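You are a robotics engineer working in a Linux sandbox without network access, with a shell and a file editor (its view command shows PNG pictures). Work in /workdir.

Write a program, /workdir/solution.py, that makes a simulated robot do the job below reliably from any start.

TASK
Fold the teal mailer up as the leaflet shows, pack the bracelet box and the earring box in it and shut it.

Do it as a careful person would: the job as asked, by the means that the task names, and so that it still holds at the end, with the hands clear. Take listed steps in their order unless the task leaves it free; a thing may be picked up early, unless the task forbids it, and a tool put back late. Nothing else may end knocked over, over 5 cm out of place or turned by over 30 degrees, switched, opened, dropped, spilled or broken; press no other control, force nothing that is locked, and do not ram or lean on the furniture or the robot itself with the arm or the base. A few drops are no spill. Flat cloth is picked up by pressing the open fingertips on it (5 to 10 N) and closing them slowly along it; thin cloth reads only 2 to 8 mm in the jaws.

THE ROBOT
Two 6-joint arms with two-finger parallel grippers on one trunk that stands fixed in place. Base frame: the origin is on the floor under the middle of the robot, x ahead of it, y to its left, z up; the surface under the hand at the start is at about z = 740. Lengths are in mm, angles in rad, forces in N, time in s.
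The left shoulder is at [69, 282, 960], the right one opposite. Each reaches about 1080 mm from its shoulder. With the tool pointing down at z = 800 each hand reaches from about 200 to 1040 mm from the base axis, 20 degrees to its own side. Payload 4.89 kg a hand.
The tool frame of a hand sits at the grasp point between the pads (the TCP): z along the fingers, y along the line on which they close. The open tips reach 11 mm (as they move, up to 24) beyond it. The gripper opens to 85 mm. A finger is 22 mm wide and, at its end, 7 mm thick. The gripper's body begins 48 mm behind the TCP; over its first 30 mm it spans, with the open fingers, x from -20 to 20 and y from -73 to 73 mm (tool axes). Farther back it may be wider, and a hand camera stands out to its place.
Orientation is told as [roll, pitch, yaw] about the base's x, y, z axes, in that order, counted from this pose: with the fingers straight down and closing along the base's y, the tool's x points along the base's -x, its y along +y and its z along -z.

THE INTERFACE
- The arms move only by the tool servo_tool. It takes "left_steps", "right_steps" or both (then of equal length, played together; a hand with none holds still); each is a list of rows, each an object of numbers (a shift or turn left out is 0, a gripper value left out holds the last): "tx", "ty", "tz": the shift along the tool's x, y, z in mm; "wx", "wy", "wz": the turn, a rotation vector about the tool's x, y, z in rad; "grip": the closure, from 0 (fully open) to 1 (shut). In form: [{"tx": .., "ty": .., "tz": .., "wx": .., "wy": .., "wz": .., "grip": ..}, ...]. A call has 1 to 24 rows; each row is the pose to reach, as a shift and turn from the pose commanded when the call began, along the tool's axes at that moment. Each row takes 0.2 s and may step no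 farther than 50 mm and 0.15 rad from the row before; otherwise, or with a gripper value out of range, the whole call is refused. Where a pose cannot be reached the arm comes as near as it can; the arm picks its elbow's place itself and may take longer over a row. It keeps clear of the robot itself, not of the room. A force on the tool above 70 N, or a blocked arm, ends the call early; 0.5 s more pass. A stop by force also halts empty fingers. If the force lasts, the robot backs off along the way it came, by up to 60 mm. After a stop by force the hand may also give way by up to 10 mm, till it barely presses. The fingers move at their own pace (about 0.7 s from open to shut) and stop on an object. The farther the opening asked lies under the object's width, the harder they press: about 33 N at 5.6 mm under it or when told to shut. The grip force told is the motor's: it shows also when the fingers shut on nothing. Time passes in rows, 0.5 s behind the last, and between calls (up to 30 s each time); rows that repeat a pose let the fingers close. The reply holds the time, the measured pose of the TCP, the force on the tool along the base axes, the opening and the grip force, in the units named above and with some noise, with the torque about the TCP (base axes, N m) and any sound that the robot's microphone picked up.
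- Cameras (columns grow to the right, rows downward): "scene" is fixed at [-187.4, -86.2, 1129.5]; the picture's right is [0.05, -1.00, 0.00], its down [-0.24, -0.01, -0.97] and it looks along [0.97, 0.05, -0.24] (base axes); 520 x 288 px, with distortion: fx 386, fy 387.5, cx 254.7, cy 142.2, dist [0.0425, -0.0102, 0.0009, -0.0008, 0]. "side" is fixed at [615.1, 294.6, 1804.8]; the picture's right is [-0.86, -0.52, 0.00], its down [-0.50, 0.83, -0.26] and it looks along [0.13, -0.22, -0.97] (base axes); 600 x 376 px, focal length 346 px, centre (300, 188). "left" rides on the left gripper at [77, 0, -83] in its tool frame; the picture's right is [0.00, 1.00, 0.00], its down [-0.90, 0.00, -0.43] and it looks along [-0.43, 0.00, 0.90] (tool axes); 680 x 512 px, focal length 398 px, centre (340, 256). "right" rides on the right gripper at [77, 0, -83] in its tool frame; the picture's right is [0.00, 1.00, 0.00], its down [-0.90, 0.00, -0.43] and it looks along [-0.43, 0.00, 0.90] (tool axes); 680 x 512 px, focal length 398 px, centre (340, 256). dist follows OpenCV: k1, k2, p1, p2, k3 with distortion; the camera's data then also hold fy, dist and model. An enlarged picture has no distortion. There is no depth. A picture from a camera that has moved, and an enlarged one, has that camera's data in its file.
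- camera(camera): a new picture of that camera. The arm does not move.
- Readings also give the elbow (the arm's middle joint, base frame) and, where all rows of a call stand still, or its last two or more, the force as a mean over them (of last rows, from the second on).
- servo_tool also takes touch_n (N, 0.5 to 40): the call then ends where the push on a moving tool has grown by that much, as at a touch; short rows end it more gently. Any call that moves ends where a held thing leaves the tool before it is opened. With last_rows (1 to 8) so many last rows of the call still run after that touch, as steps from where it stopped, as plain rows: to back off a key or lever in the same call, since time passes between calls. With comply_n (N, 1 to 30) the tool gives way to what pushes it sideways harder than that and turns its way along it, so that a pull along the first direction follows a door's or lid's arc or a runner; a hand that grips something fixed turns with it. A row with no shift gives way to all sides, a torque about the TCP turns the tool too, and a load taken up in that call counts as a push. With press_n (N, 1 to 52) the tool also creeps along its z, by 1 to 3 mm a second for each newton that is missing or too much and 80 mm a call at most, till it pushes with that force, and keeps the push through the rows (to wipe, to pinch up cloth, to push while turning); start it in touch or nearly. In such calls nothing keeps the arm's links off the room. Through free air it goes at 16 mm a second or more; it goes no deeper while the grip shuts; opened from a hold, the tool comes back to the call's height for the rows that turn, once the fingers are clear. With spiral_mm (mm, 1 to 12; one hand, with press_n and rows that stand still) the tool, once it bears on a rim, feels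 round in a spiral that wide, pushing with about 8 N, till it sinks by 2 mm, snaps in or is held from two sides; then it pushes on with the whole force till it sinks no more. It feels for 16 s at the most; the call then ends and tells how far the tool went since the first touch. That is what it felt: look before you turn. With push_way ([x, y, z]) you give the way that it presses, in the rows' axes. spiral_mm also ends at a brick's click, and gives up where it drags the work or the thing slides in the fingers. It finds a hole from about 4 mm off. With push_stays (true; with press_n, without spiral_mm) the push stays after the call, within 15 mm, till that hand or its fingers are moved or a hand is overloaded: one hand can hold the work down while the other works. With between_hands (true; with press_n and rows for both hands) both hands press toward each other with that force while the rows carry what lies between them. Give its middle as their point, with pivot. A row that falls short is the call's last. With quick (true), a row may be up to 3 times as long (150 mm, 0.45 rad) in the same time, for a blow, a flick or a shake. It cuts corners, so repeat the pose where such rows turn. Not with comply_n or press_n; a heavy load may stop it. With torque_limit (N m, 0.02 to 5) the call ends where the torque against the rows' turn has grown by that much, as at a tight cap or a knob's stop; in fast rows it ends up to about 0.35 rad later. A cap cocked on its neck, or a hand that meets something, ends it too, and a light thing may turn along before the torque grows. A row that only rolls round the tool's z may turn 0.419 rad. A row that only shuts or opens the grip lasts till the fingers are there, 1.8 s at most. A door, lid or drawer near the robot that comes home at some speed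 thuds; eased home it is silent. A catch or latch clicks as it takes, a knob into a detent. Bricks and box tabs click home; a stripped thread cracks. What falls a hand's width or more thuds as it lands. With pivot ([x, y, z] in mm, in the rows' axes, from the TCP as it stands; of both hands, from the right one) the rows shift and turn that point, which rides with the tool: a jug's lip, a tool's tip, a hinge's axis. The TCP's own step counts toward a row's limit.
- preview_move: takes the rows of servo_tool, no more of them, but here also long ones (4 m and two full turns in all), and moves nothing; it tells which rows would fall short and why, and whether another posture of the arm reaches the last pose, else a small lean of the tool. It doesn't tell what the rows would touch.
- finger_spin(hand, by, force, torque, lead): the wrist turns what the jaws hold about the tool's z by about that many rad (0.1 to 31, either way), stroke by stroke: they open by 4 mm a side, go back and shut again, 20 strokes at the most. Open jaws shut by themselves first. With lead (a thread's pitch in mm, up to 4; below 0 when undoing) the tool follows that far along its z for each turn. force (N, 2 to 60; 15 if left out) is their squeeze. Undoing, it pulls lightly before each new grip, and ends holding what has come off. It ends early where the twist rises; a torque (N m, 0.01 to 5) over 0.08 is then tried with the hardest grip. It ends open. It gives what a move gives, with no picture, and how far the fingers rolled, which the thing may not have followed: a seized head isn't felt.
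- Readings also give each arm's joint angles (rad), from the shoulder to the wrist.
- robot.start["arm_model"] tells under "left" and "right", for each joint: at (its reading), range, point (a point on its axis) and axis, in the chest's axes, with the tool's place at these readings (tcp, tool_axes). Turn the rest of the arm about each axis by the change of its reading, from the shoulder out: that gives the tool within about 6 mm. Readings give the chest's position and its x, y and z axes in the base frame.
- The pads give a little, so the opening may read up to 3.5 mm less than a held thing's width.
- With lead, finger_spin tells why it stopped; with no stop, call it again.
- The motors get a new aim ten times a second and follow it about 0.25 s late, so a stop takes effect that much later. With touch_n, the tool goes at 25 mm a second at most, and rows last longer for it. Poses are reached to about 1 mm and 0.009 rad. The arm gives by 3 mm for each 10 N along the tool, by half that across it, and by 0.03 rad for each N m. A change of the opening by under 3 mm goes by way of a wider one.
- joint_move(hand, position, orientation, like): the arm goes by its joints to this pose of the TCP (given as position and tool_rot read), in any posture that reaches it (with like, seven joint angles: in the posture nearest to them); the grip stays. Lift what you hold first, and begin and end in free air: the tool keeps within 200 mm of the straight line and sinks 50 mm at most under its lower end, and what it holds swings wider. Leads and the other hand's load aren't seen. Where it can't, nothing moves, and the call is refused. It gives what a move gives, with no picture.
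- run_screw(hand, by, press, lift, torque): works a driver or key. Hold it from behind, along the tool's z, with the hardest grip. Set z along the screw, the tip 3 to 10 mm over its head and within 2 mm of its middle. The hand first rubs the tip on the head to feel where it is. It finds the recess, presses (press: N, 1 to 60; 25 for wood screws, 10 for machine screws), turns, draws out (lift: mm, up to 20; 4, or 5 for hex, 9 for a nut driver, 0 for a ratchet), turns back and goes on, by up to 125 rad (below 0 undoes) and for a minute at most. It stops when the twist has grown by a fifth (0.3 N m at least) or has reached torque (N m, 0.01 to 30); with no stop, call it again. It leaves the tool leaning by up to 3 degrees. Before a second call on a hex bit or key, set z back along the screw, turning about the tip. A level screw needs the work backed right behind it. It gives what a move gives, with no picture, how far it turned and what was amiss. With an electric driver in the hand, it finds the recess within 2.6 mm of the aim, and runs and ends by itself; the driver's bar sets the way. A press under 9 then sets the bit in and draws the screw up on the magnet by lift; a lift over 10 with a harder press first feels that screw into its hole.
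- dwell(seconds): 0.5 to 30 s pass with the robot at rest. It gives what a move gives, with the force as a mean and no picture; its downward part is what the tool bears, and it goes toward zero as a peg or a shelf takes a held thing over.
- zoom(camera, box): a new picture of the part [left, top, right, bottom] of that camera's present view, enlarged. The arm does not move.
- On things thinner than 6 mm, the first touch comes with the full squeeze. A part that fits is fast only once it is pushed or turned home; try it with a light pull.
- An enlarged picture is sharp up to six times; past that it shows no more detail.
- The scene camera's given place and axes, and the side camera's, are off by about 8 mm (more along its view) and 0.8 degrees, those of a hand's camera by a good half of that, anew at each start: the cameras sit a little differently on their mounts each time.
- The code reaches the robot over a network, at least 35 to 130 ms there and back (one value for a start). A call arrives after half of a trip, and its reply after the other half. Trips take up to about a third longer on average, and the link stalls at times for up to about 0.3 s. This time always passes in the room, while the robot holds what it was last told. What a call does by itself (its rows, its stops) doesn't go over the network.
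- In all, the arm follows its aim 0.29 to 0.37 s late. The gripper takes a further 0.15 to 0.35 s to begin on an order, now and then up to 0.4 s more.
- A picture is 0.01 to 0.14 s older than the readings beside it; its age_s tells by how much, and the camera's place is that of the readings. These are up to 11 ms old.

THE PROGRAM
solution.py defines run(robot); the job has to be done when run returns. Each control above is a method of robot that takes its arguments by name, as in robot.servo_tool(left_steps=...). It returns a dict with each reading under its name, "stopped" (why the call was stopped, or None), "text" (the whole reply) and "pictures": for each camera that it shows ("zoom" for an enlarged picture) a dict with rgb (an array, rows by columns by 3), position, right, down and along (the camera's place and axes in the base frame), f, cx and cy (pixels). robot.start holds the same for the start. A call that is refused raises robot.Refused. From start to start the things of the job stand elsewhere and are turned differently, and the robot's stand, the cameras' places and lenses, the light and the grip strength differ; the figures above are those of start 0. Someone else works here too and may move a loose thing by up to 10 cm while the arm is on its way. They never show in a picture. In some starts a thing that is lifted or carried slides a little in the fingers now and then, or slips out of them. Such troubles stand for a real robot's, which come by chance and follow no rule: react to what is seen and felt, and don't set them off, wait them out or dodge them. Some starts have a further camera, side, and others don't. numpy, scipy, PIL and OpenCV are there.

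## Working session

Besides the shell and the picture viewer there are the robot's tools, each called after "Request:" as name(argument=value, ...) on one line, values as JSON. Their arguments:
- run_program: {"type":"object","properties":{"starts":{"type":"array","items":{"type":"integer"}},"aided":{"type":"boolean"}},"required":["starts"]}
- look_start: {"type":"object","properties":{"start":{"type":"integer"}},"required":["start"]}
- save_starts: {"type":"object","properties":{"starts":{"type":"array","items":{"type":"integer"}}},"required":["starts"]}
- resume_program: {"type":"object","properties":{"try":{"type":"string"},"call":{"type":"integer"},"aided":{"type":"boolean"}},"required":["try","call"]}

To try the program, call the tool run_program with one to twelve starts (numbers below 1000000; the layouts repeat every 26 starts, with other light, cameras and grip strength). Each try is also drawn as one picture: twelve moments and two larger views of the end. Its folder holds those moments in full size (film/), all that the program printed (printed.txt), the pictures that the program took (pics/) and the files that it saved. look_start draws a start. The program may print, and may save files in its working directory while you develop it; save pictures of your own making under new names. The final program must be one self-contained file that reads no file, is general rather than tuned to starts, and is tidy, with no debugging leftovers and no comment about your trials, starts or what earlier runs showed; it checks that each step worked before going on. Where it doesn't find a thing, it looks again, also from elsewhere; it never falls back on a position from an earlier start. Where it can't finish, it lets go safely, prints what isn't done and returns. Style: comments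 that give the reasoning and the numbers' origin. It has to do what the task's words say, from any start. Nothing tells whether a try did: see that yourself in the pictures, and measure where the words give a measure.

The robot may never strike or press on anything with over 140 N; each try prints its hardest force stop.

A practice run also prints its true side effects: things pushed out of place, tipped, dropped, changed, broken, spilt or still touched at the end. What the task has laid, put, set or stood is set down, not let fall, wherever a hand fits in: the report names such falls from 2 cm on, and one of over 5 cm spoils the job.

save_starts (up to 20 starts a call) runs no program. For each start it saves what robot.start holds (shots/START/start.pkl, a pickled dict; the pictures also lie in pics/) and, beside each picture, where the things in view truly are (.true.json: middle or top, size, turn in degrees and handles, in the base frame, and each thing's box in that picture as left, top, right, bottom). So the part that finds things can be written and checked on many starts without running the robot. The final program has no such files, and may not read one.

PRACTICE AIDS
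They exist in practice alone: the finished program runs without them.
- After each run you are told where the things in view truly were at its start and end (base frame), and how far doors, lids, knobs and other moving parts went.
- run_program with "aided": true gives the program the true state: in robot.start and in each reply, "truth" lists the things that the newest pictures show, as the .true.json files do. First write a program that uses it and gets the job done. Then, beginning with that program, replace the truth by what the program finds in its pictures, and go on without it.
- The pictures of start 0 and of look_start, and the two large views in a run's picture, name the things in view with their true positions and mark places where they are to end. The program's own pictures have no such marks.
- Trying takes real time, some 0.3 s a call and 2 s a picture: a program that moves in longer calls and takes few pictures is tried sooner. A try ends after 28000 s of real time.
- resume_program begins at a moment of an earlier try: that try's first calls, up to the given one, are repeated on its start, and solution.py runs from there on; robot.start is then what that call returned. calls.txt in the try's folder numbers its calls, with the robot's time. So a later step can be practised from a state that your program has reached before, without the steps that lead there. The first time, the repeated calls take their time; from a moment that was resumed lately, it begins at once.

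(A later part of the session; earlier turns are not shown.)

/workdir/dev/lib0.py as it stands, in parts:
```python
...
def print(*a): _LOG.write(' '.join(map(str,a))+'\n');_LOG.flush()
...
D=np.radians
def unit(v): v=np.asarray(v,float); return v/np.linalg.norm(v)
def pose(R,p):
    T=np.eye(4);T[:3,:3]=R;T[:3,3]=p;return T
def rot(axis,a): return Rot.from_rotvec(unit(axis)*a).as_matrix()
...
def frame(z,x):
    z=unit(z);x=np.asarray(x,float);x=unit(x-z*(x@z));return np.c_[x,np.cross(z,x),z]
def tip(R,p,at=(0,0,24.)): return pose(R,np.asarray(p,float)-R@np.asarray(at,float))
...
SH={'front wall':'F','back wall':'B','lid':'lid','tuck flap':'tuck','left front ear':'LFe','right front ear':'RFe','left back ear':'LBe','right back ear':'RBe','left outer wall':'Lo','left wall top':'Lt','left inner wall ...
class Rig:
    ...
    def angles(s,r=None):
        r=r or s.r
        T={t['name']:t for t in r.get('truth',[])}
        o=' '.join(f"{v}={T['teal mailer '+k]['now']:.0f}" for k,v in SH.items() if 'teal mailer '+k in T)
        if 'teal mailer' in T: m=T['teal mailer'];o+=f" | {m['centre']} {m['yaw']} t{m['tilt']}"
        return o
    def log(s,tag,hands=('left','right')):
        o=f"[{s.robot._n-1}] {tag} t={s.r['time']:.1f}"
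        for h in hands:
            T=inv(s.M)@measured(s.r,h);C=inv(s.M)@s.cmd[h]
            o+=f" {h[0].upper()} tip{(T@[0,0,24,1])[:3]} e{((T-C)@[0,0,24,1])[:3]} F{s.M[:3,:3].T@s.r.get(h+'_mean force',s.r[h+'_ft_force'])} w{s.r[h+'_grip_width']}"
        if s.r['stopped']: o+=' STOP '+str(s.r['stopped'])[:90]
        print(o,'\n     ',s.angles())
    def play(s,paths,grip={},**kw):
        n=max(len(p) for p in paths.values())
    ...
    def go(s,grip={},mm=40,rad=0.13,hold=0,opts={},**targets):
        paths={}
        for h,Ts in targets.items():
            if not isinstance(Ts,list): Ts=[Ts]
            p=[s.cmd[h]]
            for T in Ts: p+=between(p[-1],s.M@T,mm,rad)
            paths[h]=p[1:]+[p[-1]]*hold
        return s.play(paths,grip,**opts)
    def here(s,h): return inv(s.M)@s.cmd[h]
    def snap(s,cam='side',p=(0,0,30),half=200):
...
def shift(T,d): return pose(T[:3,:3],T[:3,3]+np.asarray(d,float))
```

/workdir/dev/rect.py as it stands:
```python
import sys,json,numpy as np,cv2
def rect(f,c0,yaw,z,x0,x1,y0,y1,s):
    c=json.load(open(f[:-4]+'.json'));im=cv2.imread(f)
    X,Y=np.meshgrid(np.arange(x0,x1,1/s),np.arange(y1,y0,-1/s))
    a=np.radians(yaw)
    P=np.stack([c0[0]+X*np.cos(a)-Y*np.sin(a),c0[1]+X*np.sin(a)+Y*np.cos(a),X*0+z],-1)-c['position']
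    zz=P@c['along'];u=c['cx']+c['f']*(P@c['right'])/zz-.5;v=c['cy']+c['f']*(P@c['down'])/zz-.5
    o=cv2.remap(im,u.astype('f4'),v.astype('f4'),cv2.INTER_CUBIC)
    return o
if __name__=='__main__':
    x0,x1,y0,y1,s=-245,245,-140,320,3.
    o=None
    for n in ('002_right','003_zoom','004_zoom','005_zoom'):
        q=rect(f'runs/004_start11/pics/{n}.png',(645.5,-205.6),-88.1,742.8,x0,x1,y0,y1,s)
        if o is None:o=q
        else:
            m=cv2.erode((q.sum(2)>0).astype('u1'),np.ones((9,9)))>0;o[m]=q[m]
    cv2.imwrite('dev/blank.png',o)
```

```bash
cd /workdir; d=$(ls -d runs/* | tail -1); cat $d/log.txt | sed -e 'N;s/\n  *//' | sed -e 's/ B=.*|//' 
```

```text
[1] over t=3.7 L tip[-29.1  17.9  28.5] e[ 0.9 -2.1 -1.5] F[ 0.6  0.2 -0.2] w51.1 R tip[  34.2 -140.7   58.9] e[-0.8  0.3 -1.1] F[-0.1  0.2 -0. ] w0.3 F=0 [645.0, -206.0, 741.0] -88.0 t0
[2] left touch t=6.3 L tip[-30.   20.2   7.5] e[0. 0. 0.] F[ 0.4 -0.8  0.9] w51.1 R tip[  34.2 -140.8   58.9] e[-0.8  0.2 -1.1] F[0.2 0.3 0.4] w0.3 STOP stopped in row 10 (left hand): the force on the tool changed by as much as was asked; the  F=0 [645.0, -206.0, 741.0] -88.0 t0
[3] press t=8.9 L tip[-29.6  20.8   6.7] e[0. 0. 0.] F[-1.9 -3.2 20.8] w53.3 R tip[  34.  -141.2   59.3] e[-1.  -0.2 -0.7] F[ 0.1 -0.2 -0.1] w0.3 F=0 [645.0, -206.0, 741.0] -88.0 t0
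[4] pre t=11.0 R tip[  33.2 -138.9    0.4] e[-1.8  1.1 -0.6] F[-0.1  0.  -0.2] w0.3 F=0 [645.0, -206.0, 741.0] -88.0 t0
[5] push t=13.1 R tip[  34.1 -135.5    0.1] e[-0.9 -0.5 -0.9] F[ 1.1 -3.3  2. ] w0.3 F=0 [645.0, -206.0, 741.0] -88.0 t0
[6] push t=15.0 R tip[  34.2 -134.8    0.1] e[-0.8 -1.3 -0.9] F[ 1.3 -5.7  0.3] w0.3 F=0 [646.0, -206.0, 741.0] -88.0 t0
[7] 10 t=18.3 R tip[  33.9 -133.3   10.9] e[-1.1 -0.7 -0.7] F[ 0.  -0.  -0.1] w0.3 F=1 [646.0, -206.0, 741.0] -88.0 t0
[8] 20 t=21.6 R tip[  34.2 -130.8   21.1] e[-0.8 -0.8 -0.6] F[ 0.  -0.1  0.1] w0.3 F=1 [646.0, -206.0, 741.0] -88.0 t0
[9] 44 t=25.1 R tip[  33.5 -117.3   42.1] e[-1.5 -0.2 -1. ] F[-0.  -0.  -0.1] w0.3 F=1 [646.0, -206.0, 741.0] -88.0 t0
[10] 64 t=28.4 R tip[  34.9 -101.4   55. ] e[-0.1 -0.4 -0.3] F[-0.  -0.1 -0.1] w0.3 F=1 [646.0, -206.0, 741.0] -88.0 t0
[11] 90 t=33.0 R tip[ 34.7 -73.9  52.1] e[-0.3  0.   0.7] F[-0.1 -0.1 -0.1] w0.3 F=1 [646.0, -206.0, 741.0] -88.0 t0
[12] back80 t=36.1 R tip[ 34.6 -82.3  49.7] e[-0.4  0.3 -0.7] F[-0.1 -0.2  0.1] w0.3 F=1 [646.0, -206.0, 741.0] -88.0 t0
[13] back70 t=39.2 R tip[ 34.9 -90.8  48. ] e[-0.1  0.1  0.1] F[-0.1  0.  -0.2] w0.3 F=1 [646.0, -206.0, 741.0] -88.0 t0
[14] back60 t=42.3 R tip[ 34.8 -98.7  43.9] e[-0.2 -0.  -0.1] F[0.2 0.  0. ] w0.3 F=1 [646.0, -206.0, 741.0] -88.0 t0
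[15] back50 t=45.4 R tip[  34.2 -105.2   38.2] e[-0.8  0.5 -0.6] F[ 0.  -0.1 -0.1] w0.3 F=1 [646.0, -206.0, 741.0] -88.0 t0
[16] dwell t=51.0 R tip[  34.2 -105.2   38.2] e[-0.8  0.5 -0.6] F[0.2 0.1 0. ] w0.3 F=1 [646.0, -206.0, 741.0] -88.0 t0
[17] to90 t=54.7 R tip[ 34.3 -73.5  50.8] e[-0.7  0.4 -0.6] F[-0.1 -0.  -0.1] w0.3 F=1 [646.0, -206.0, 741.0] -88.0 t0
[18] to105 t=57.8 R tip[ 33.4 -60.4  49.4] e[-1.6  0.5 -0.7] F[ 0.  -0.   0.1] w0.3 F=1 [646.0, -206.0, 741.0] -88.0 t0
[19] to120 t=60.9 R tip[ 33.8 -49.1  44.9] e[-1.2 -0.3 -0.5] F[ 0.   0.2 -0.1] w0.3 F=1 [646.0, -206.0, 741.0] -88.0 t0
[20] to100 t=64.2 R tip[ 34.7 -65.9  50.4] e[-0.3 -0.7 -0.5] F[-0.  -0.1 -0.1] w0.3 F=1 [646.0, -206.0, 741.0] -88.0 t0
[21] to80 t=67.5 R tip[ 34.  -83.2  50.3] e[-1.  -0.6 -0.1] F[-0.1 -0.1  0. ] w0.3 F=1 [646.0, -206.0, 741.0] -88.0 t0
[22] to60 t=70.8 R tip[ 34.5 -99.5  44.2] e[-0.5 -0.8  0.2] F[-0.1 -0.1 -0.1] w0.3 F=1 [646.0, -206.0, 741.0] -88.0 t0
[23] to90 t=74.4 R tip[ 34.2 -74.   51.1] e[-0.8 -0.1 -0.3] F[ 0.1  0.  -0.2] w0.3 F=1 [646.0, -206.0, 741.0] -88.0 t0
[24] to120 t=77.9 R tip[ 34.7 -48.7  44.7] e[-0.3  0.  -0.7] F[-0.  -0.1  0. ] w0.3 F=1 [646.0, -206.0, 741.0] -88.0 t0
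[25] to140 t=81.2 R tip[ 34.5 -35.2  33.9] e[-0.5 -0.1 -0.7] F[-0.1  0.   0. ] w0.3 F=1 [646.0, -206.0, 741.0] -88.0 t0
[26] to110 t=84.7 R tip[ 34.7 -57.4  49. ] e[-0.3 -0.7  0.1] F[ 0.1 -0.  -0.2] w0.3 F=1 [646.0, -206.0, 741.0] -88.0 t0
[27] to90 t=88.0 R tip[ 34.  -73.6  51.5] e[-1.   0.3  0.1] F[ 0.1 -0.1 -0.1] w0.3 F=1 [646.0, -206.0, 741.0] -88.0 t0
[28] to70 t=91.4 R tip[ 34.1 -90.8  48. ] e[-0.9  0.1  0.1] F[0.  0.2 0. ] w0.3 F=1 [646.0, -206.0, 741.0] -88.0 t0
[29] dwell t=101.9 R tip[ 34.1 -90.8  48. ] e[-0.9  0.1  0.1] F[-0. -0.  0.] w0.3 F=1 [646.0, -206.0, 741.0] -88.0 t0
[30] dwell t=122.5 R tip[ 34.1 -90.8  48. ] e[-0.9  0.1  0.1] F[-0.1  0.  -0. ] w0.3 F=1 [647.0, -206.0, 741.0] -88.0 t0
[31] snap side F=1 [647.0, -206.0, 741.0] -88.0 t0
```

```bash
cd /workdir && cat > dev/L.sh <<'E'
#!/bin/bash
cd /workdir; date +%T; d=$(ls -d runs/* | tail -1); echo $d; cat $d/printed.txt | tail -${2:-15}; cat $d/log.txt
E
chmod +x dev/L.sh; python3 - <<'E'
s=open('dev/lib0.py').read()
s=s.replace("print(o,'\\n     ',s.angles())","print(o,s.angles())")
s=s.replace("for k,v in SH.items() if 'teal mailer '+k in T)","for k,v in SH.items() if 'teal mailer '+k in T and abs(T['teal mailer '+k]['now'])>.35)").replace("['now']:.0f}","['now']:.1f}")
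s=s.replace("str(s.r['stopped'])[:90]","str(s.r['stopped'])[11:60]")
open('dev/lib0.py','w').write(s)
E
cat > dev/e2.py <<'E'
def run(robot):
    g=Rig(robot);g.M=pose(rot((0,0,1),D(-88.1)),[645.4,-205.8,740])
    H=('right',)
    g.go(right=shift(g.here('right'),(0,3,0)),mm=1,hold=3);g.log('push')
    for k in range(7):
        g.go(right=shift(g.here('right'),(0,0.2,1)),mm=1,hold=2);g.log('up',H)
    for k in range(3):
        g.go(right=shift(g.here('right'),(0,1,4)),mm=2,hold=2);g.log('up',H)
    robot.zoom(camera='right',box=[260,250,420,400])
E
cat dev/lib0.py dev/e2.py > solution.py
```

```text
(no output)
```

Request:
resume_program(try="006_start11", call=5, aided=true)

```text
start 11: the program ran to its end; ended at 31 s after 12 calls; force stops 0; side effects: mailer is still touched; picture: runs/007_start11/film.png
truly, at the start (base frame, mm): teal mailer middle [645.0, -206.0, 741.0], turned -88.0 degrees; bracelet box middle [1041.0, -106.0, 753.0], turned -57.0 degrees; teal mailer inside top [649.0, -205.0, 743.0], turned -88.0 degrees; earring box middle [981.0, -14.0, 753.0], turned -147.0 degrees; teal mailer left inner wall middle [639.0, -7.0, 741.0], turned to 0.0 degrees (shut 90.0, open 0.0); teal mailer left wall top middle [640.0, -41.0, 741.0], turned to 0.0 degrees (shut 90.0, open 0.0); teal mailer right front ear middle [557.0, -331.0, 741.0], turned to -0.0 degrees (shut 90.0, open 0.0); teal mailer left front ear middle [550.0, -86.0, 741.0], turned to -0.0 degrees (shut 90.0, open 0.0); teal mailer left outer wall middle [641.0, -76.0, 741.0], turned to 0.0 degrees (shut 90.0, open 0.0); teal mailer right outer wall middle [649.0, -335.0, 741.0], turned to 0.0 degrees (shut 90.0, open 0.0); teal mailer right wall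 top middle [650.0, -370.0, 741.0], turned to 0.0 degrees (shut 90.0, open 0.0); teal mailer right inner wall middle [652.0, -405.0, 741.0], turned to 0.0 degrees (shut 90.0, open 0.0); teal mailer front wall middle [553.0, -208.0, 741.0], turned to 0.0 degrees (shut 90.0, open 0.0); teal mailer left back ear middle [733.0, -80.0, 741.0], turned to 0.0 degrees (shut 90.0, open 0.0); teal mailer right back ear middle [741.0, -325.0, 741.0], turned to 0.0 degrees (shut 90.0, open 0.0); teal mailer back wall middle [738.0, -203.0, 741.0], turned to -0.0 degrees (shut 90.0, open 0.0)
truly, at the end (base frame, mm): teal mailer middle [648.0, -206.0, 741.0], turned -88.0 degrees; bracelet box middle [1041.0, -106.0, 753.0], turned -57.0 degrees; teal mailer inside top [652.0, -205.0, 743.0], turned -88.0 degrees; earring box middle [981.0, -14.0, 753.0], turned -147.0 degrees; teal mailer front wall middle [555.0, -209.0, 742.0], turned to 0.1 degrees (shut 90.0, open 0.0); teal mailer back wall middle [741.0, -202.0, 741.0], turned to 0.0 degrees (shut 90.0, open 0.0); teal mailer left outer wall middle [643.0, -76.0, 742.0], turned to 0.2 degrees (shut 90.0, open 0.0); teal mailer right front ear middle [562.0, -332.0, 742.0], turned to 0.0 degrees (shut 90.0, open 0.0); teal mailer left back ear middle [735.0, -79.0, 742.0], turned to 0.0 degrees (shut 90.0, open 0.0); teal mailer left wall top middle [641.0, -41.0, 742.0], turned to -0.0 degrees (shut 90.0, open 0.0); teal mailer left front ear middle [551.0, -87.0, 742.0], turned to 0.0 degrees (shut 90.0, open 0.0); teal mailer left inner wall middle [640.0, -7.0, 742.0], turned to -0.0 degrees (shut 90.0, open 0.0); teal mailer right outer wall middle [653.0, -335.0, 742.0], turned to 0.2 degrees (shut 90.0, open 0.0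); teal mailer lid middle [832.0, -198.0, 742.0], turned to -0.0 degrees (shut 90.0, open 0.0); teal mailer left lid wing middle [829.0, -87.0, 742.0], turned to 0.0 degrees (shut 90.0, open 0.0); teal mailer right back ear middle [745.0, -324.0, 742.0], turned to 0.0 degrees (shut 90.0, open 0.0)
truly, parts that move: teal mailer left inner wall turns from 90 (shut) to 0 (open) degrees: 0 at the start, 0 to 0 on the way, -0 at the end; teal mailer left wall top turns from 90 (shut) to 0 (open) degrees: 0 at the start, 0 to 0 on the way, -0 at the end; teal mailer right front ear turns from 90 (shut) to 0 (open) degrees: -0 at the start, -0 to -0 on the way, 0 at the end; teal mailer left front ear turns from 90 (shut) to 0 (open) degrees: -0 at the start, -0 to -0 on the way, 0 at the end; teal mailer left outer wall turns from 90 (shut) to 0 (open) degrees: 0 at the start, 0 to 0.2 on the way, 0.2 at the end; teal mailer right outer wall turns from 90 (shut) to 0 (open) degrees: 0 at the start, 0 to 0.2 on the way, 0.2 at the end; teal mailer right wall top turns from 90 (shut) to 0 (open) degrees: 0 at the start, 0 to 0 on the way, 0 at the end; teal mailer right inner wall turns from 90 (shut) to 0 (open) degrees: 0 at the start, 0 to 0 on the way, 0 at the end
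```

```bash
/workdir/dev/L.sh
```

```text
13:43:58
runs/007_start11
[1] push t=15.0 L tip[-30.   21.8   6.9] e[-0.2  1.1  0.4] F[-2.3 -0.6 24.3] w52.5 R tip[  34.5 -133.4    0. ] e[ 0.7 -0.9  0.2] F[ 1.7 -7.6  0.2] w0.3  | [647.0, -205.0, 741.0] -88.0 t0
[2] up t=16.5 R tip[  34.3 -133.2    0.8] e[ 0.5 -0.9  0. ] F[ 2.6 -6.3  0.1] w0.3 F=0.7 | [647.0, -205.0, 741.0] -88.0 t0
[3] up t=18.1 R tip[  34.3 -133.2    1.3] e[ 0.5 -1.1 -0.5] F[-0.8 -6.   0. ] w0.3 F=1.3 | [647.0, -205.0, 741.0] -88.0 t0
[4] up t=19.6 R tip[  34.5 -133.     1.7] e[ 0.6 -1.2 -1.1] F[ 0.7 -7.3  0.1] w0.3 F=1.7 | [647.0, -205.0, 741.0] -88.0 t0
[5] up t=21.1 R tip[  34.5 -133.2    3.8] e[ 0.7 -1.6  0. ] F[ 2.4 -5.  -0.8] w0.3 F=3.4 | [647.0, -205.0, 741.0] -88.0 t0
[6] up t=22.7 R tip[  34.5 -133.     4. ] e[ 0.7 -1.6 -0.8] F[ 0.8 -6.3 -1. ] w0.3 F=3.6 | [648.0, -205.0, 741.0] -88.0 t0
[7] up t=24.2 R tip[  34.3 -132.7    5.3] e[ 0.4 -1.5 -0.5] F[ 0.5 -5.9 -0.9] w0.3 F=4.6 | [648.0, -205.0, 741.0] -88.0 t0
[8] up t=25.7 R tip[  34.6 -132.6    6.1] e[ 0.8 -1.6 -0.7] F[ 0.6 -5.9 -1.7] w0.3 F=5.5 | [648.0, -205.0, 741.0] -88.0 t0
[9] up t=27.4 R tip[  34.7 -132.1    9.7] e[ 0.9 -2.1 -1.1] F[ 0.7 -6.2 -2. ] w0.3 F=8.6 | [648.0, -205.0, 741.0] -88.0 t0
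[10] up t=29.1 R tip[  34.7 -131.2   13.3] e[ 0.8 -2.2 -1.5] F[ 1.1 -8.2 -2.1] w0.3 F=12.0 | [648.0, -206.0, 741.0] -88.0 t0
[11] up t=30.8 R tip[  33.8 -127.2   19.9] e[-0.1  0.9  1.1] F[-0.  -0.4 -0.1] w0.3  | [648.0, -206.0, 741.0] -88.0 t0
```

```bash
cd /workdir && cat >> dev/lib0.py <<'E'
def loaded(T,F): return shift(T,T[:3,:3]@np.diag([.15,.15,.3])@T[:3,:3].T@np.asarray(F,float))
E
cat > dev/e2.py <<'E'
def run(robot):
    g=Rig(robot);g.M=pose(rot((0,0,1),D(-88.1)),[645.4,-205.8,740])
    Rr=frame((0,0,-1),(0,-1,0))
    H=('right',)
    at=(-11,0,24)
    Rl=frame((0.65,0,-0.76),(-1,0,0))
    X=30
    g.go(left=tip(Rl,(-25,22,20)),right=tip(Rr,(X,-130,20),at),grip={'left':0.45,'right':1},hold=2);g.log('over')
    g.go(left=loaded(tip(Rl,(-25,22,7)),(0,0,-42)),right=tip(Rr,(X,-128,0.5),at),mm=5,hold=2);g.log('left touch')
    def P(a,r,n=0,F=0,Ft=0):
        a=D(a);return loaded(tip(Rr,(X,-61.5-r*np.cos(a)-n*np.sin(a),1.4+r*np.sin(a)-n*np.cos(a)),at),(0,F*np.cos(a)+Ft*np.sin(a),-F*np.sin(a)+Ft*np.cos(a)))
    g.go(right=P(0,61,1,18),mm=2,hold=2);g.log('push')
    g.go(right=[P(a,61,1,18,a*.3) for a in range(2,11,2)],hold=4);g.log('10')
    for a0 in (10,20,30,40,50):
        g.go(right=[P(a,61.5,1,18,4) for a in np.linspace(a0,a0+10,4)[1:]],hold=4);g.log(f'{a0+10}',H)
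    g.go(right=[P(75,57,1.4),P(90,50,1.4)],mm=5,hold=6);g.log('90',H)
    if g.true['teal mailer front wall']['now']<20: return
    for a in (80,70,55):
        g.go(right=[P(a,50,1.4)],mm=5,hold=5);g.log(f'back{a}',H)
    g.r=robot.dwell(seconds=3);g.log('dwell',H)
    for a in (80,90,105,120,100,80):
        g.go(right=[P(a,50,1.4)],mm=8,hold=5);g.log(f'to{a}',H)
    for a in (120,140,110,90):
        g.go(right=[P(a,50,1.4)],mm=8,hold=5);g.log(f'to{a}',H)
    g.r=robot.dwell(seconds=10);g.log('dwell',H)
    g.snap('side',(0,-60,30),150)
E
cat dev/lib0.py dev/e2.py > solution.py
```

```text
(no output)
```

Request:
run_program(starts=[11], aided=true)

```text
start 11: the program ran to its end; ended at 25 s after 10 calls; force stops 0; side effects: mailer is still touched; picture: runs/008_start11/film.png
truly, at the start (base frame, mm): teal mailer middle [645.0, -206.0, 741.0], turned -88.0 degrees; bracelet box middle [1041.0, -106.0, 753.0], turned -57.0 degrees; teal mailer inside top [649.0, -205.0, 743.0], turned -88.0 degrees; earring box middle [981.0, -14.0, 753.0], turned -147.0 degrees; teal mailer left inner wall middle [639.0, -7.0, 741.0], turned to 0.0 degrees (shut 90.0, open 0.0); teal mailer left wall top middle [640.0, -41.0, 741.0], turned to 0.0 degrees (shut 90.0, open 0.0); teal mailer right front ear middle [557.0, -331.0, 741.0], turned to -0.0 degrees (shut 90.0, open 0.0); teal mailer left front ear middle [550.0, -86.0, 741.0], turned to -0.0 degrees (shut 90.0, open 0.0); teal mailer left outer wall middle [641.0, -76.0, 741.0], turned to 0.0 degrees (shut 90.0, open 0.0); teal mailer right outer wall middle [649.0, -335.0, 741.0], turned to 0.0 degrees (shut 90.0, open 0.0); teal mailer right wall top middle [650.0, -370.0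, 741.0], turned to 0.0 degrees (shut 90.0, open 0.0); teal mailer right inner wall middle [652.0, -405.0, 741.0], turned to 0.0 degrees (shut 90.0, open 0.0); teal mailer front wall middle [553.0, -208.0, 741.0], turned to 0.0 degrees (shut 90.0, open 0.0); teal mailer left back ear middle [733.0, -80.0, 741.0], turned to 0.0 degrees (shut 90.0, open 0.0); teal mailer right back ear middle [741.0, -325.0, 741.0], turned to 0.0 degrees (shut 90.0, open 0.0); teal mailer back wall middle [738.0, -203.0, 741.0], turned to -0.0 degrees (shut 90.0, open 0.0)
truly, at the end (base frame, mm): teal mailer middle [647.0, -206.0, 741.0], turned -88.0 degrees; bracelet box middle [1041.0, -106.0, 753.0], turned -57.0 degrees; teal mailer inside top [651.0, -205.0, 743.0], turned -88.0 degrees; earring box middle [981.0, -14.0, 753.0], turned -147.0 degrees; teal mailer front wall middle [554.0, -209.0, 741.0], turned to 0.0 degrees (shut 90.0, open 0.0); teal mailer back wall middle [740.0, -202.0, 741.0], turned to 0.0 degrees (shut 90.0, open 0.0); teal mailer left outer wall middle [642.0, -76.0, 742.0], turned to 0.1 degrees (shut 90.0, open 0.0); teal mailer left back ear middle [734.0, -80.0, 742.0], turned to 0.0 degrees (shut 90.0, open 0.0); teal mailer right front ear middle [560.0, -331.0, 742.0], turned to 0.0 degrees (shut 90.0, open 0.0); teal mailer left wall top middle [641.0, -41.0, 742.0], turned to -0.0 degrees (shut 90.0, open 0.0); teal mailer left front ear middle [551.0, -87.0, 742.0], turned to 0.0 degrees (shut 90.0, open 0.0); teal mailer right outer wall middle [652.0, -335.0, 742.0], turned to 0.0 degrees (shut 90.0, open 0.0); teal mailer left inner wall middle [640.0, -6.0, 742.0], turned to -0.0 degrees (shut 90.0, open 0.0); teal mailer lid middle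 [831.0, -199.0, 742.0], turned to -0.0 degrees (shut 90.0, open 0.0); teal mailer right wall top middle [653.0, -370.0, 742.0], turned to -0.0 degrees (shut 90.0, open 0.0); teal mailer right back ear middle [743.0, -324.0, 742.0], turned to 0.0 degrees (shut 90.0, open 0.0)
truly, parts that move: teal mailer left inner wall turns from 90 (shut) to 0 (open) degrees: 0 at the start, 0 to 0 on the way, -0 at the end; teal mailer left wall top turns from 90 (shut) to 0 (open) degrees: 0 at the start, 0 to 0 on the way, -0 at the end; teal mailer right front ear turns from 90 (shut) to 0 (open) degrees: -0 at the start, -0 to -0 on the way, 0 at the end; teal mailer left front ear turns from 90 (shut) to 0 (open) degrees: -0 at the start, -0 to -0 on the way, 0 at the end; teal mailer left outer wall turns from 90 (shut) to 0 (open) degrees: 0 at the start, 0 to 0.1 on the way, 0.1 at the end; teal mailer right outer wall turns from 90 (shut) to 0 (open) degrees: 0 at the start, 0 to 0 on the way, 0 at the end; teal mailer right wall top turns from 90 (shut) to 0 (open) degrees: 0 at the start, 0 to 0 on the way, -0 at the end; teal mailer right inner wall turns from 90 (shut) to 0 (open) degrees: 0 at the start, 0 to 0 on the way, 0 at the end
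```

```bash
/workdir/dev/L.sh
```

```text
13:46:10
runs/008_start11
[1] over t=3.7 L tip[-23.5  20.1  18.6] e[ 1.5 -1.9 -1.4] F[ 0.6  0.3 -0.2] w47.1 R tip[  28.9 -141.3   19. ] e[-1.1 -0.3 -1. ] F[-0.1  0.2 -0. ] w0.3  | [645.0, -206.0, 741.0] -88.0 t0
[2] left touch t=6.5 L tip[-22.7  22.7   8.5] e[-0.8  0.7 11.5] F[-2.9 -4.2 20.3] w40.5 R tip[  29.  -138.5    0.5] e[-1.   0.5  0. ] F[-0.  -0.1 -0.3] w0.3  | [646.0, -206.0, 741.0] -88.0 t0
[3] push t=8.6 L tip[-21.8  23.8   7. ] e[ 0.1  1.8 10. ] F[-0.1  0.2 18.2] w48.9 R tip[  29.8 -133.6   -0.2] e[-0.2 -2.8 -0.6] F[ 1.4 -8.3  1.9] w0.3  | [647.0, -206.0, 741.0] -88.0 t0
[4] 10 t=11.1 L tip[-21.8  23.9   7. ] e[ 0.1  1.9 10. ] F[-0.3  0.4 18.2] w48.9 R tip[  29.7 -133.     9.4] e[-0.3 -3.  -1.6] F[ 2.2 -6.6 -1.7] w0.3 F=8.7 | [647.0, -206.0, 741.0] -88.0 t0
[5] 20 t=13.2 R tip[  28.9 -127.8   21.2] e[-1.1  0.1  0.4] F[ 0.1  0.1 -0.2] w0.3  | [647.0, -206.0, 741.0] -88.0 t0
[6] 30 t=15.4 R tip[  29.9 -123.3   29.7] e[-0.1  0.3  0.1] F[ 0.1 -0.   0. ] w0.3  | [647.0, -206.0, 741.0] -88.0 t0
[7] 40 t=17.5 R tip[  29.8 -117.5   37.9] e[-0.2  0.3  0.3] F[-0.2  0.  -0. ] w0.3  | [647.0, -206.0, 741.0] -88.0 t0
[8] 50 t=19.6 R tip[  29.6 -110.9   45.3] e[-0.4 -0.3  0.8] F[-0.1  0.1 -0.2] w0.3  | [647.0, -206.0, 741.0] -88.0 t0
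[9] 60 t=21.7 R tip[  30.3 -102.4   50.6] e[ 0.3 -0.2  0.5] F[-0.  -0.1  0.4] w0.3  | [647.0, -206.0, 741.0] -88.0 t0
[10] 90 t=25.1 R tip[ 30.  -74.   51.1] e[-0.  -0.1 -0.3] F[-0.1  0.2 -0.1] w0.3  | [647.0, -206.0, 741.0] -88.0 t0
```

```bash
cd /workdir && cat >> dev/lib0.py <<'E'
def way(g,h,d): return list(map(float,g.cmd[h][:3,:3].T@g.M[:3,:3]@unit(d)))
E
cat > dev/e2.py <<'E'
def run(robot):
    g=Rig(robot);g.M=pose(rot((0,0,1),D(-88.1)),[645.4,-205.8,740])
    Rr=frame((0,0,-1),(0,-1,0))
    H=('right',)
    at=(-11,0,24)
    Rl=frame((0.65,0,-0.76),(-1,0,0))
    X=25
    g.go(left=tip(Rl,(5,28,11)),right=tip(Rr,(X,-127,0.5),at),grip={'left':0.55},mm=10,hold=3);g.log('left touch')
    g.play({'left':[g.cmd['left']]*6},press_n=45,push_stays=True,push_way=way(g,'left',(0,0,-1)));g.log('press')
    def P(a,r,n=0):
        a=D(a);return tip(Rr,(X,-61.5-r*np.cos(a)-n*np.sin(a),1.4+r*np.sin(a)-n*np.cos(a)),at)
    g.play({'right':[g.cmd['right']]*4},press_n=15,push_way=way(g,'right',(0,1,0)));g.log('push')
    for a0 in (0,10,20,30,40):
        d=g.here('right')[:3,3]-P(a0,62.5,1)[:3,3]
        m=D(a0+5)
        g.go(right=[shift(P(a,62.5,1),d) for a in np.linspace(a0,a0+10,5)[1:]],hold=3,opts=dict(press_n=15,push_way=way(g,'right',(0,np.cos(m),-np.sin(m)))));g.log(f'{a0+10}')
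        if g.true['teal mailer front wall']['now']<5: return
    g.go(right=shift(g.here('right'),(0,-25,-5)),mm=5,hold=3);g.log('off',H)
    g.r=robot.dwell(seconds=3);g.log('dwell',H)
    a=g.true['teal mailer front wall']['now']
    g.go(right=[P(a-10,75,1.4),P(a-10,50,1.4)]+[P(b,50,1.4) for b in np.linspace(a,90,8)],mm=15,hold=6);g.log('90',H)
    for a in (80,70,55):
        g.go(right=[P(a,50,1.4)],mm=8,hold=4);g.log(f'back{a}',H)
    g.r=robot.dwell(seconds=3);g.log('dwell',H)
    for a in (90,105,120,100,80):
        g.go(right=[P(a,50,1.4)],mm=10,hold=4);g.log(f'to{a}',H)
    for a in (120,140,110,90):
        g.go(right=[P(a,50,1.4)],mm=10,hold=4);g.log(f'to{a}',H)
    g.r=robot.dwell(seconds=10);g.log('dwell',H)
    g.snap('side',(0,-60,30),150)
E
cat dev/lib0.py dev/e2.py > solution.py
```

```text
(no output)
```

Request:
resume_program(try="008_start11", call=1, aided=true)

```text
start 11: the program ran to its end; ended at 73 s after 27 calls; force stops 1, the hardest at 70 N; side effects: mailer is still touched; mailer front is still touched; picture: runs/009_start11/film.png
truly, at the start (base frame, mm): teal mailer middle [645.0, -206.0, 741.0], turned -88.0 degrees; bracelet box middle [1041.0, -106.0, 753.0], turned -57.0 degrees; teal mailer inside top [649.0, -205.0, 743.0], turned -88.0 degrees; earring box middle [981.0, -14.0, 753.0], turned -147.0 degrees; teal mailer left inner wall middle [639.0, -7.0, 741.0], turned to 0.0 degrees (shut 90.0, open 0.0); teal mailer left wall top middle [640.0, -41.0, 741.0], turned to 0.0 degrees (shut 90.0, open 0.0); teal mailer right front ear middle [557.0, -331.0, 741.0], turned to -0.0 degrees (shut 90.0, open 0.0); teal mailer left front ear middle [550.0, -86.0, 741.0], turned to -0.0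 degrees (shut 90.0, open 0.0); teal mailer left outer wall middle [641.0, -76.0, 741.0], turned to 0.0 degrees (shut 90.0, open 0.0); teal mailer right outer wall middle [649.0, -335.0, 741.0], turned to 0.0 degrees (shut 90.0, open 0.0); teal mailer right wall top middle [650.0, -370.0, 741.0], turned to 0.0 degrees (shut 90.0, open 0.0); teal mailer right inner wall middle [652.0, -405.0, 741.0], turned to 0.0 degrees (shut 90.0, open 0.0); teal mailer front wall middle [553.0, -208.0, 741.0], turned to 0.0 degrees (shut 90.0, open 0.0); teal mailer left back ear middle [733.0, -80.0, 741.0], turned to 0.0 degrees (shut 90.0, open 0.0); teal mailer right back ear middle [741.0, -325.0, 741.0], turned to 0.0 degrees (shut 90.0, open 0.0); teal mailer back wall middle [738.0, -203.0, 741.0], turned to -0.0 degrees (shut 90.0, open 0.0)
truly, at the end (base frame, mm): teal mailer middle [657.0, -204.0, 741.0], turned -83.0 degrees; bracelet box middle [1041.0, -106.0, 753.0], turned -57.0 degrees; teal mailer inside top [661.0, -204.0, 743.0], turned -83.0 degrees; earring box middle [981.0, -14.0, 753.0], turned -147.0 degrees; teal mailer front wall middle [589.0, -212.0, 772.0], turned to 77.5 degrees (shut 90.0, open 0.0); teal mailer back wall middle [749.0, -193.0, 741.0], turned to 0.0 degrees (shut 90.0, open 0.0); teal mailer right front ear middle [603.0, -334.0, 771.0], turned to -0.9 degrees (shut 90.0, open 0.0); teal mailer left outer wall middle [642.0, -75.0, 742.0], turned to 0.1 degrees (shut 90.0, open 0.0); teal mailer left back ear middle [734.0, -72.0, 742.0], turned to 0.6 degrees (shut 90.0, open 0.0); teal mailer right outer wall middle [672.0, -333.0, 742.0], turned to 0.1 degrees (shut 90.0, open 0.0); teal mailer right back ear middle [762.0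, -315.0, 742.0], turned to 0.8 degrees (shut 90.0, open 0.0); teal mailer left front ear middle [575.0, -91.0, 771.0], turned to -0.8 degrees (shut 90.0, open 0.0); teal mailer lid middle [840.0, -183.0, 741.0], turned to -0.0 degrees (shut 90.0, open 0.0); teal mailer left wall top middle [638.0, -40.0, 742.0], turned to -0.1 degrees (shut 90.0, open 0.0); teal mailer right wall top middle [676.0, -368.0, 742.0], turned to -0.0 degrees (shut 90.0, open 0.0); teal mailer left lid wing middle [828.0, -73.0, 742.0], turned to 0.0 degrees (shut 90.0, open 0.0)
truly, parts that move: teal mailer left inner wall turns from 90 (shut) to 0 (open) degrees: 0 at the start, 0 to 0 on the way, 0 at the end; teal mailer left wall top turns from 90 (shut) to 0 (open) degrees: 0 at the start, -0.1 to 0 on the way, -0.1 at the end; teal mailer right front ear turns from 90 (shut) to 0 (open) degrees: -0 at the start, -0.9 to -0 on the way, -0.9 at the end; teal mailer left front ear turns from 90 (shut) to 0 (open) degrees: -0 at the start, -0.8 to -0 on the way, -0.8 at the end; teal mailer left outer wall turns from 90 (shut) to 0 (open) degrees: 0 at the start, 0 to 0.6 on the way, 0.1 at the end; teal mailer right outer wall turns from 90 (shut) to 0 (open) degrees: 0 at the start, 0 to 0.6 on the way, 0.1 at the end; teal mailer right wall top turns from 90 (shut) to 0 (open) degrees: 0 at the start, -0.1 to 0 on the way, -0 at the end; teal mailer right inner wall turns from 90 (shut) to 0 (open) degrees: 0 at the start, 0 to 0 on the way, 0 at the end
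```

```bash
/workdir/dev/L.sh
```

```text
13:50:12
runs/009_start11
[1] left touch t=5.8 L tip[ 4.1 29.7 12.7] e[-0.9  1.7  1.7] F[-0.1  0.4 -0.1] w38.5 R tip[  25.8 -137.5    1. ] e[0.8 0.5 0.5] F[-0.1 -0.2 -0.4] w0.3  | [645.0, -206.0, 741.0] -88.0 t0
[2] press t=8.5 L tip[ 4.4 30.3  8.3] e[0. 0. 0.] F[-2.7 -4.1 32.2] w40.5 R tip[  25.3 -138.1    1.4] e[ 0.3 -0.1  0.9] F[ 0.1 -0.1 -0.1] w0.3  | [645.0, -206.0, 741.0] -88.0 t0
[3] push t=10.0 L tip[ 4.4 30.9  8.2] e[ 0.   0.6 -0.1] F[-3.6 -4.  44.8] w40.6 R tip[  25.9 -134.7    1.4] e[0. 0. 0.] F[ 0.9 -9.7  2.5] w0.3  | [646.0, -206.0, 741.0] -88.0 t0
[4] 10 t=12.3 L tip[ 4.4 31.1  8.3] e[0.  0.8 0. ] F[-3.1 -3.2 44.3] w40.6 R tip[  25.9 -133.4   10. ] e[0. 0. 0.] F[  1.1 -13.5  -0.5] w0.3 F=8.0 | [646.0, -206.0, 741.0] -88.0 t0
[5] 20 t=14.4 L tip[ 4.5 31.6  8.3] e[0.1 1.2 0. ] F[-3.1 -2.2 44.3] w40.6 R tip[  26.  -130.2   21.4] e[0. 0. 0.] F[  4.  -15.5   0.9] w0.3 F=18.7 | [647.0, -206.0, 741.0] -88.0 t0
[6] 30 t=16.6 L tip[ 4.5 31.6  8.3] e[0.1 1.3 0. ] F[-3.2 -1.8 44. ] w40.6 R tip[  25.8 -125.    32.7] e[0. 0. 0.] F[  3.4 -14.7   4. ] w0.3 F=29.9 | [647.0, -206.0, 741.0] -88.0 t0
[7] 40 t=18.7 L tip[ 4.5 31.6  8.3] e[0.1 1.3 0. ] F[-3.2 -2.1 44.1] w40.6 R tip[  26.1 -117.7   42.6] e[0. 0. 0.] F[  3.3 -12.3   6.4] w0.3 F=41.3 | [647.0, -206.0, 741.0] -88.0 t0
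[8] 50 t=20.8 L tip[ 4.5 31.6  8.3] e[0.2 1.2 0. ] F[-2.9 -2.2 43.9] w40.6 R tip[  26.  -109.2   50.6] e[0. 0. 0.] F[  1.9 -11.3   8.4] w0.3 F=52.1 | [647.0, -206.0, 741.0] -88.0 t0
[9] off t=24.2 R tip[  24.7 -128.7   41.9] e[-1.3  5.5 -3.7] F[ 0.2 -0.1  0.1] w0.3 F=23.4 | [647.0, -206.0, 741.0] -88.0 t0
[10] dwell t=27.8 R tip[  24.7 -128.7   41.9] e[-1.3  5.5 -3.7] F[ 0.1  0.1 -0.1] w0.3 F=23.4 | [647.0, -206.0, 741.0] -88.0 t0
[11] 90 t=32.3 R tip[ 24.5 -70.4  48.2] e[-0.5  3.5 -3.2] F[-0.2 -3.  -1.7] w0.3 F=87.9 Lo=0.6 Ro=0.6 | [651.0, -205.0, 741.0] -88.0 t0
[12] back80 t=34.2 R tip[ 24.4 -78.1  47.6] e[-0.6  4.5 -2.8] F[ 1.1 -2.  -0.3] w0.3 F=80.9 Lo=0.6 Ro=0.6 | [651.0, -206.0, 741.0] -88.0 t0
[13] back70 t=36.1 R tip[ 24.9 -86.1  45.2] e[-0.1  4.8 -2.7] F[-0.4 -2.1  0.8] w0.3 F=73.5 Lo=0.6 Ro=0.6 | [651.0, -206.0, 741.0] -88.0 t0
[14] back55 t=38.0 R tip[ 24.8 -97.4  38.4] e[-0.2  4.9 -3.2] F[ 0.4 -1.3  0.7] w0.3 F=62.1 Lo=0.6 Ro=0.6 | [651.0, -206.0, 741.0] -88.0 t0
[15] dwell t=41.6 R tip[ 24.8 -97.3  38.4] e[-0.2  5.  -3.2] F[ 0.1 -1.4  0.6] w0.3 F=62.1 Lo=0.6 Ro=0.6 | [651.0, -206.0, 741.0] -88.0 t0
[16] to90 t=43.9 R tip[ 25.2 -69.7  48.9] e[ 0.2  4.2 -2.5] F[-0.9 -2.7 -1.2] w0.3 F=88.5 Lo=0.5 Ro=0.6 | [651.0, -206.0, 741.0] -88.0 t0
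[17] to105 t=45.8 R tip[ 25.  -56.4  47.5] e[ 0.   4.5 -2.6] F[-0.3 -4.1 -0.8] w0.3 F=104.3 Lo=0.5 Ro=0.6 | [651.0, -206.0, 741.0] -88.0 t0
[18] to120 t=47.7 R tip[ 24.7 -45.8  44. ] e[-0.3  2.9 -1.4] F[-0.3 -9.7  5.1] w0.3 F=117.4 Lo=0.5 Ro=0.6 | [651.0, -206.0, 741.0] -88.0 t0
[19] to100 t=49.7 R tip[ 25.7 -60.6  48.2] e[ 0.7  4.6 -2.7] F[ 0.6 -2.2 -0.4] w0.3 F=99.2 Lo=0.5 Ro=0.6 | [651.0, -206.0, 741.0] -88.0 t0
[20] to80 t=51.6 R tip[ 25.5 -77.3  47.6] e[ 0.5  5.2 -2.8] F[-0.2 -1.1 -0.4] w0.3 F=81.5 Lo=0.5 Ro=0.6 | [651.0, -206.0, 741.0] -88.0 t0
[21] to120 t=53.9 R tip[ 24.5 -46.6  42.1] e[-0.5  2.1 -3.3] F[ -1.9 -12.4   2.1] w0.3 F=117.6 Lo=0.5 Ro=0.6 | [651.0, -206.0, 741.0] -88.0 t0
[22] to140 t=56.1 R tip[ 25.4 -37.   38.7] e[0. 0. 0.] F[  1.4 -33.3  23.2] w0.3 STOP row 6 (left hand): the force on the tool passed i F=127.2 LFe=-0.8 RFe=-0.9 LBe=0.6 RBe=0.8 Ro=0.6 | [652.0, -204.0, 741.0] -83.0 t0
[23] to110 t=59.2 R tip[ 24.1 -56.7  47.6] e[-0.9 -0.  -1.3] F[ 0.3 -1.4  0.2] w0.3 F=95.0 LFe=-0.8 RFe=-0.9 LBe=0.6 RBe=0.8 | [657.0, -204.0, 742.0] -83.0 t0
[24] to90 t=62.0 R tip[ 24.3 -74.3  51.1] e[-0.7 -0.4 -0.3] F[ 0.1 -0.4 -0.1] w0.3 F=77.7 LFe=-0.8 RFe=-0.9 LBe=0.6 RBe=0.8 | [657.0, -204.0, 742.0] -83.0 t0
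[25] dwell t=72.6 R tip[ 24.3 -74.5  51.1] e[-0.7 -0.6 -0.3] F[ 0.1 -0.3  0. ] w0.3 F=77.5 LFe=-0.8 RFe=-0.9 LBe=0.6 RBe=0.8 | [657.0, -204.0, 741.0] -83.0 t0
[27] snap side F=77.5 LFe=-0.8 RFe=-0.9 LBe=0.6 RBe=0.8 | [657.0, -204.0, 741.0] -83.0 t0
```

```bash
cd /workdir && cat runs/009_start11/calls.txt | head -3; python3 -c "import mujoco" ; python3 -c "import matplotlib"; cat > dev/top.py <<'E'
import sys;sys.path.insert(0,'dev')
from rect import *
ims=[]
for s in range(26):
    sc=0.2
    o=rect(f'shots/{s}/pics/000_side.png',(0,0),-90,740,-950,950,0,1500,sc)
    def px(x,y): return (int((-y+950)*sc),int((1500-x)*sc))
    for y in(420,-420):
        cv2.circle(o,px(60,y),4,(0,0,255),-1);cv2.circle(o,px(60,y),int(915*sc),(0,0,255),1)
    cv2.putText(o,str(s),(5,20),0,.7,(0,255,255),2)
    ims.append(o)
while len(ims)%5: ims.append(ims[0]*0)
cv2.imwrite('dev/a.png',np.vstack([np.hstack(ims[i:i+5]) for i in range(0,len(ims),5)]))
E
python3 dev/top.py
```

```text
1 3.7 s servo_tool
2 5.8 s servo_tool
3 8.5 s servo_toolTraceback (most recent call last):
  File "<string>", line 1, in <module>
    import matplotlib
ModuleNotFoundError: No module named 'matplotlib'
```

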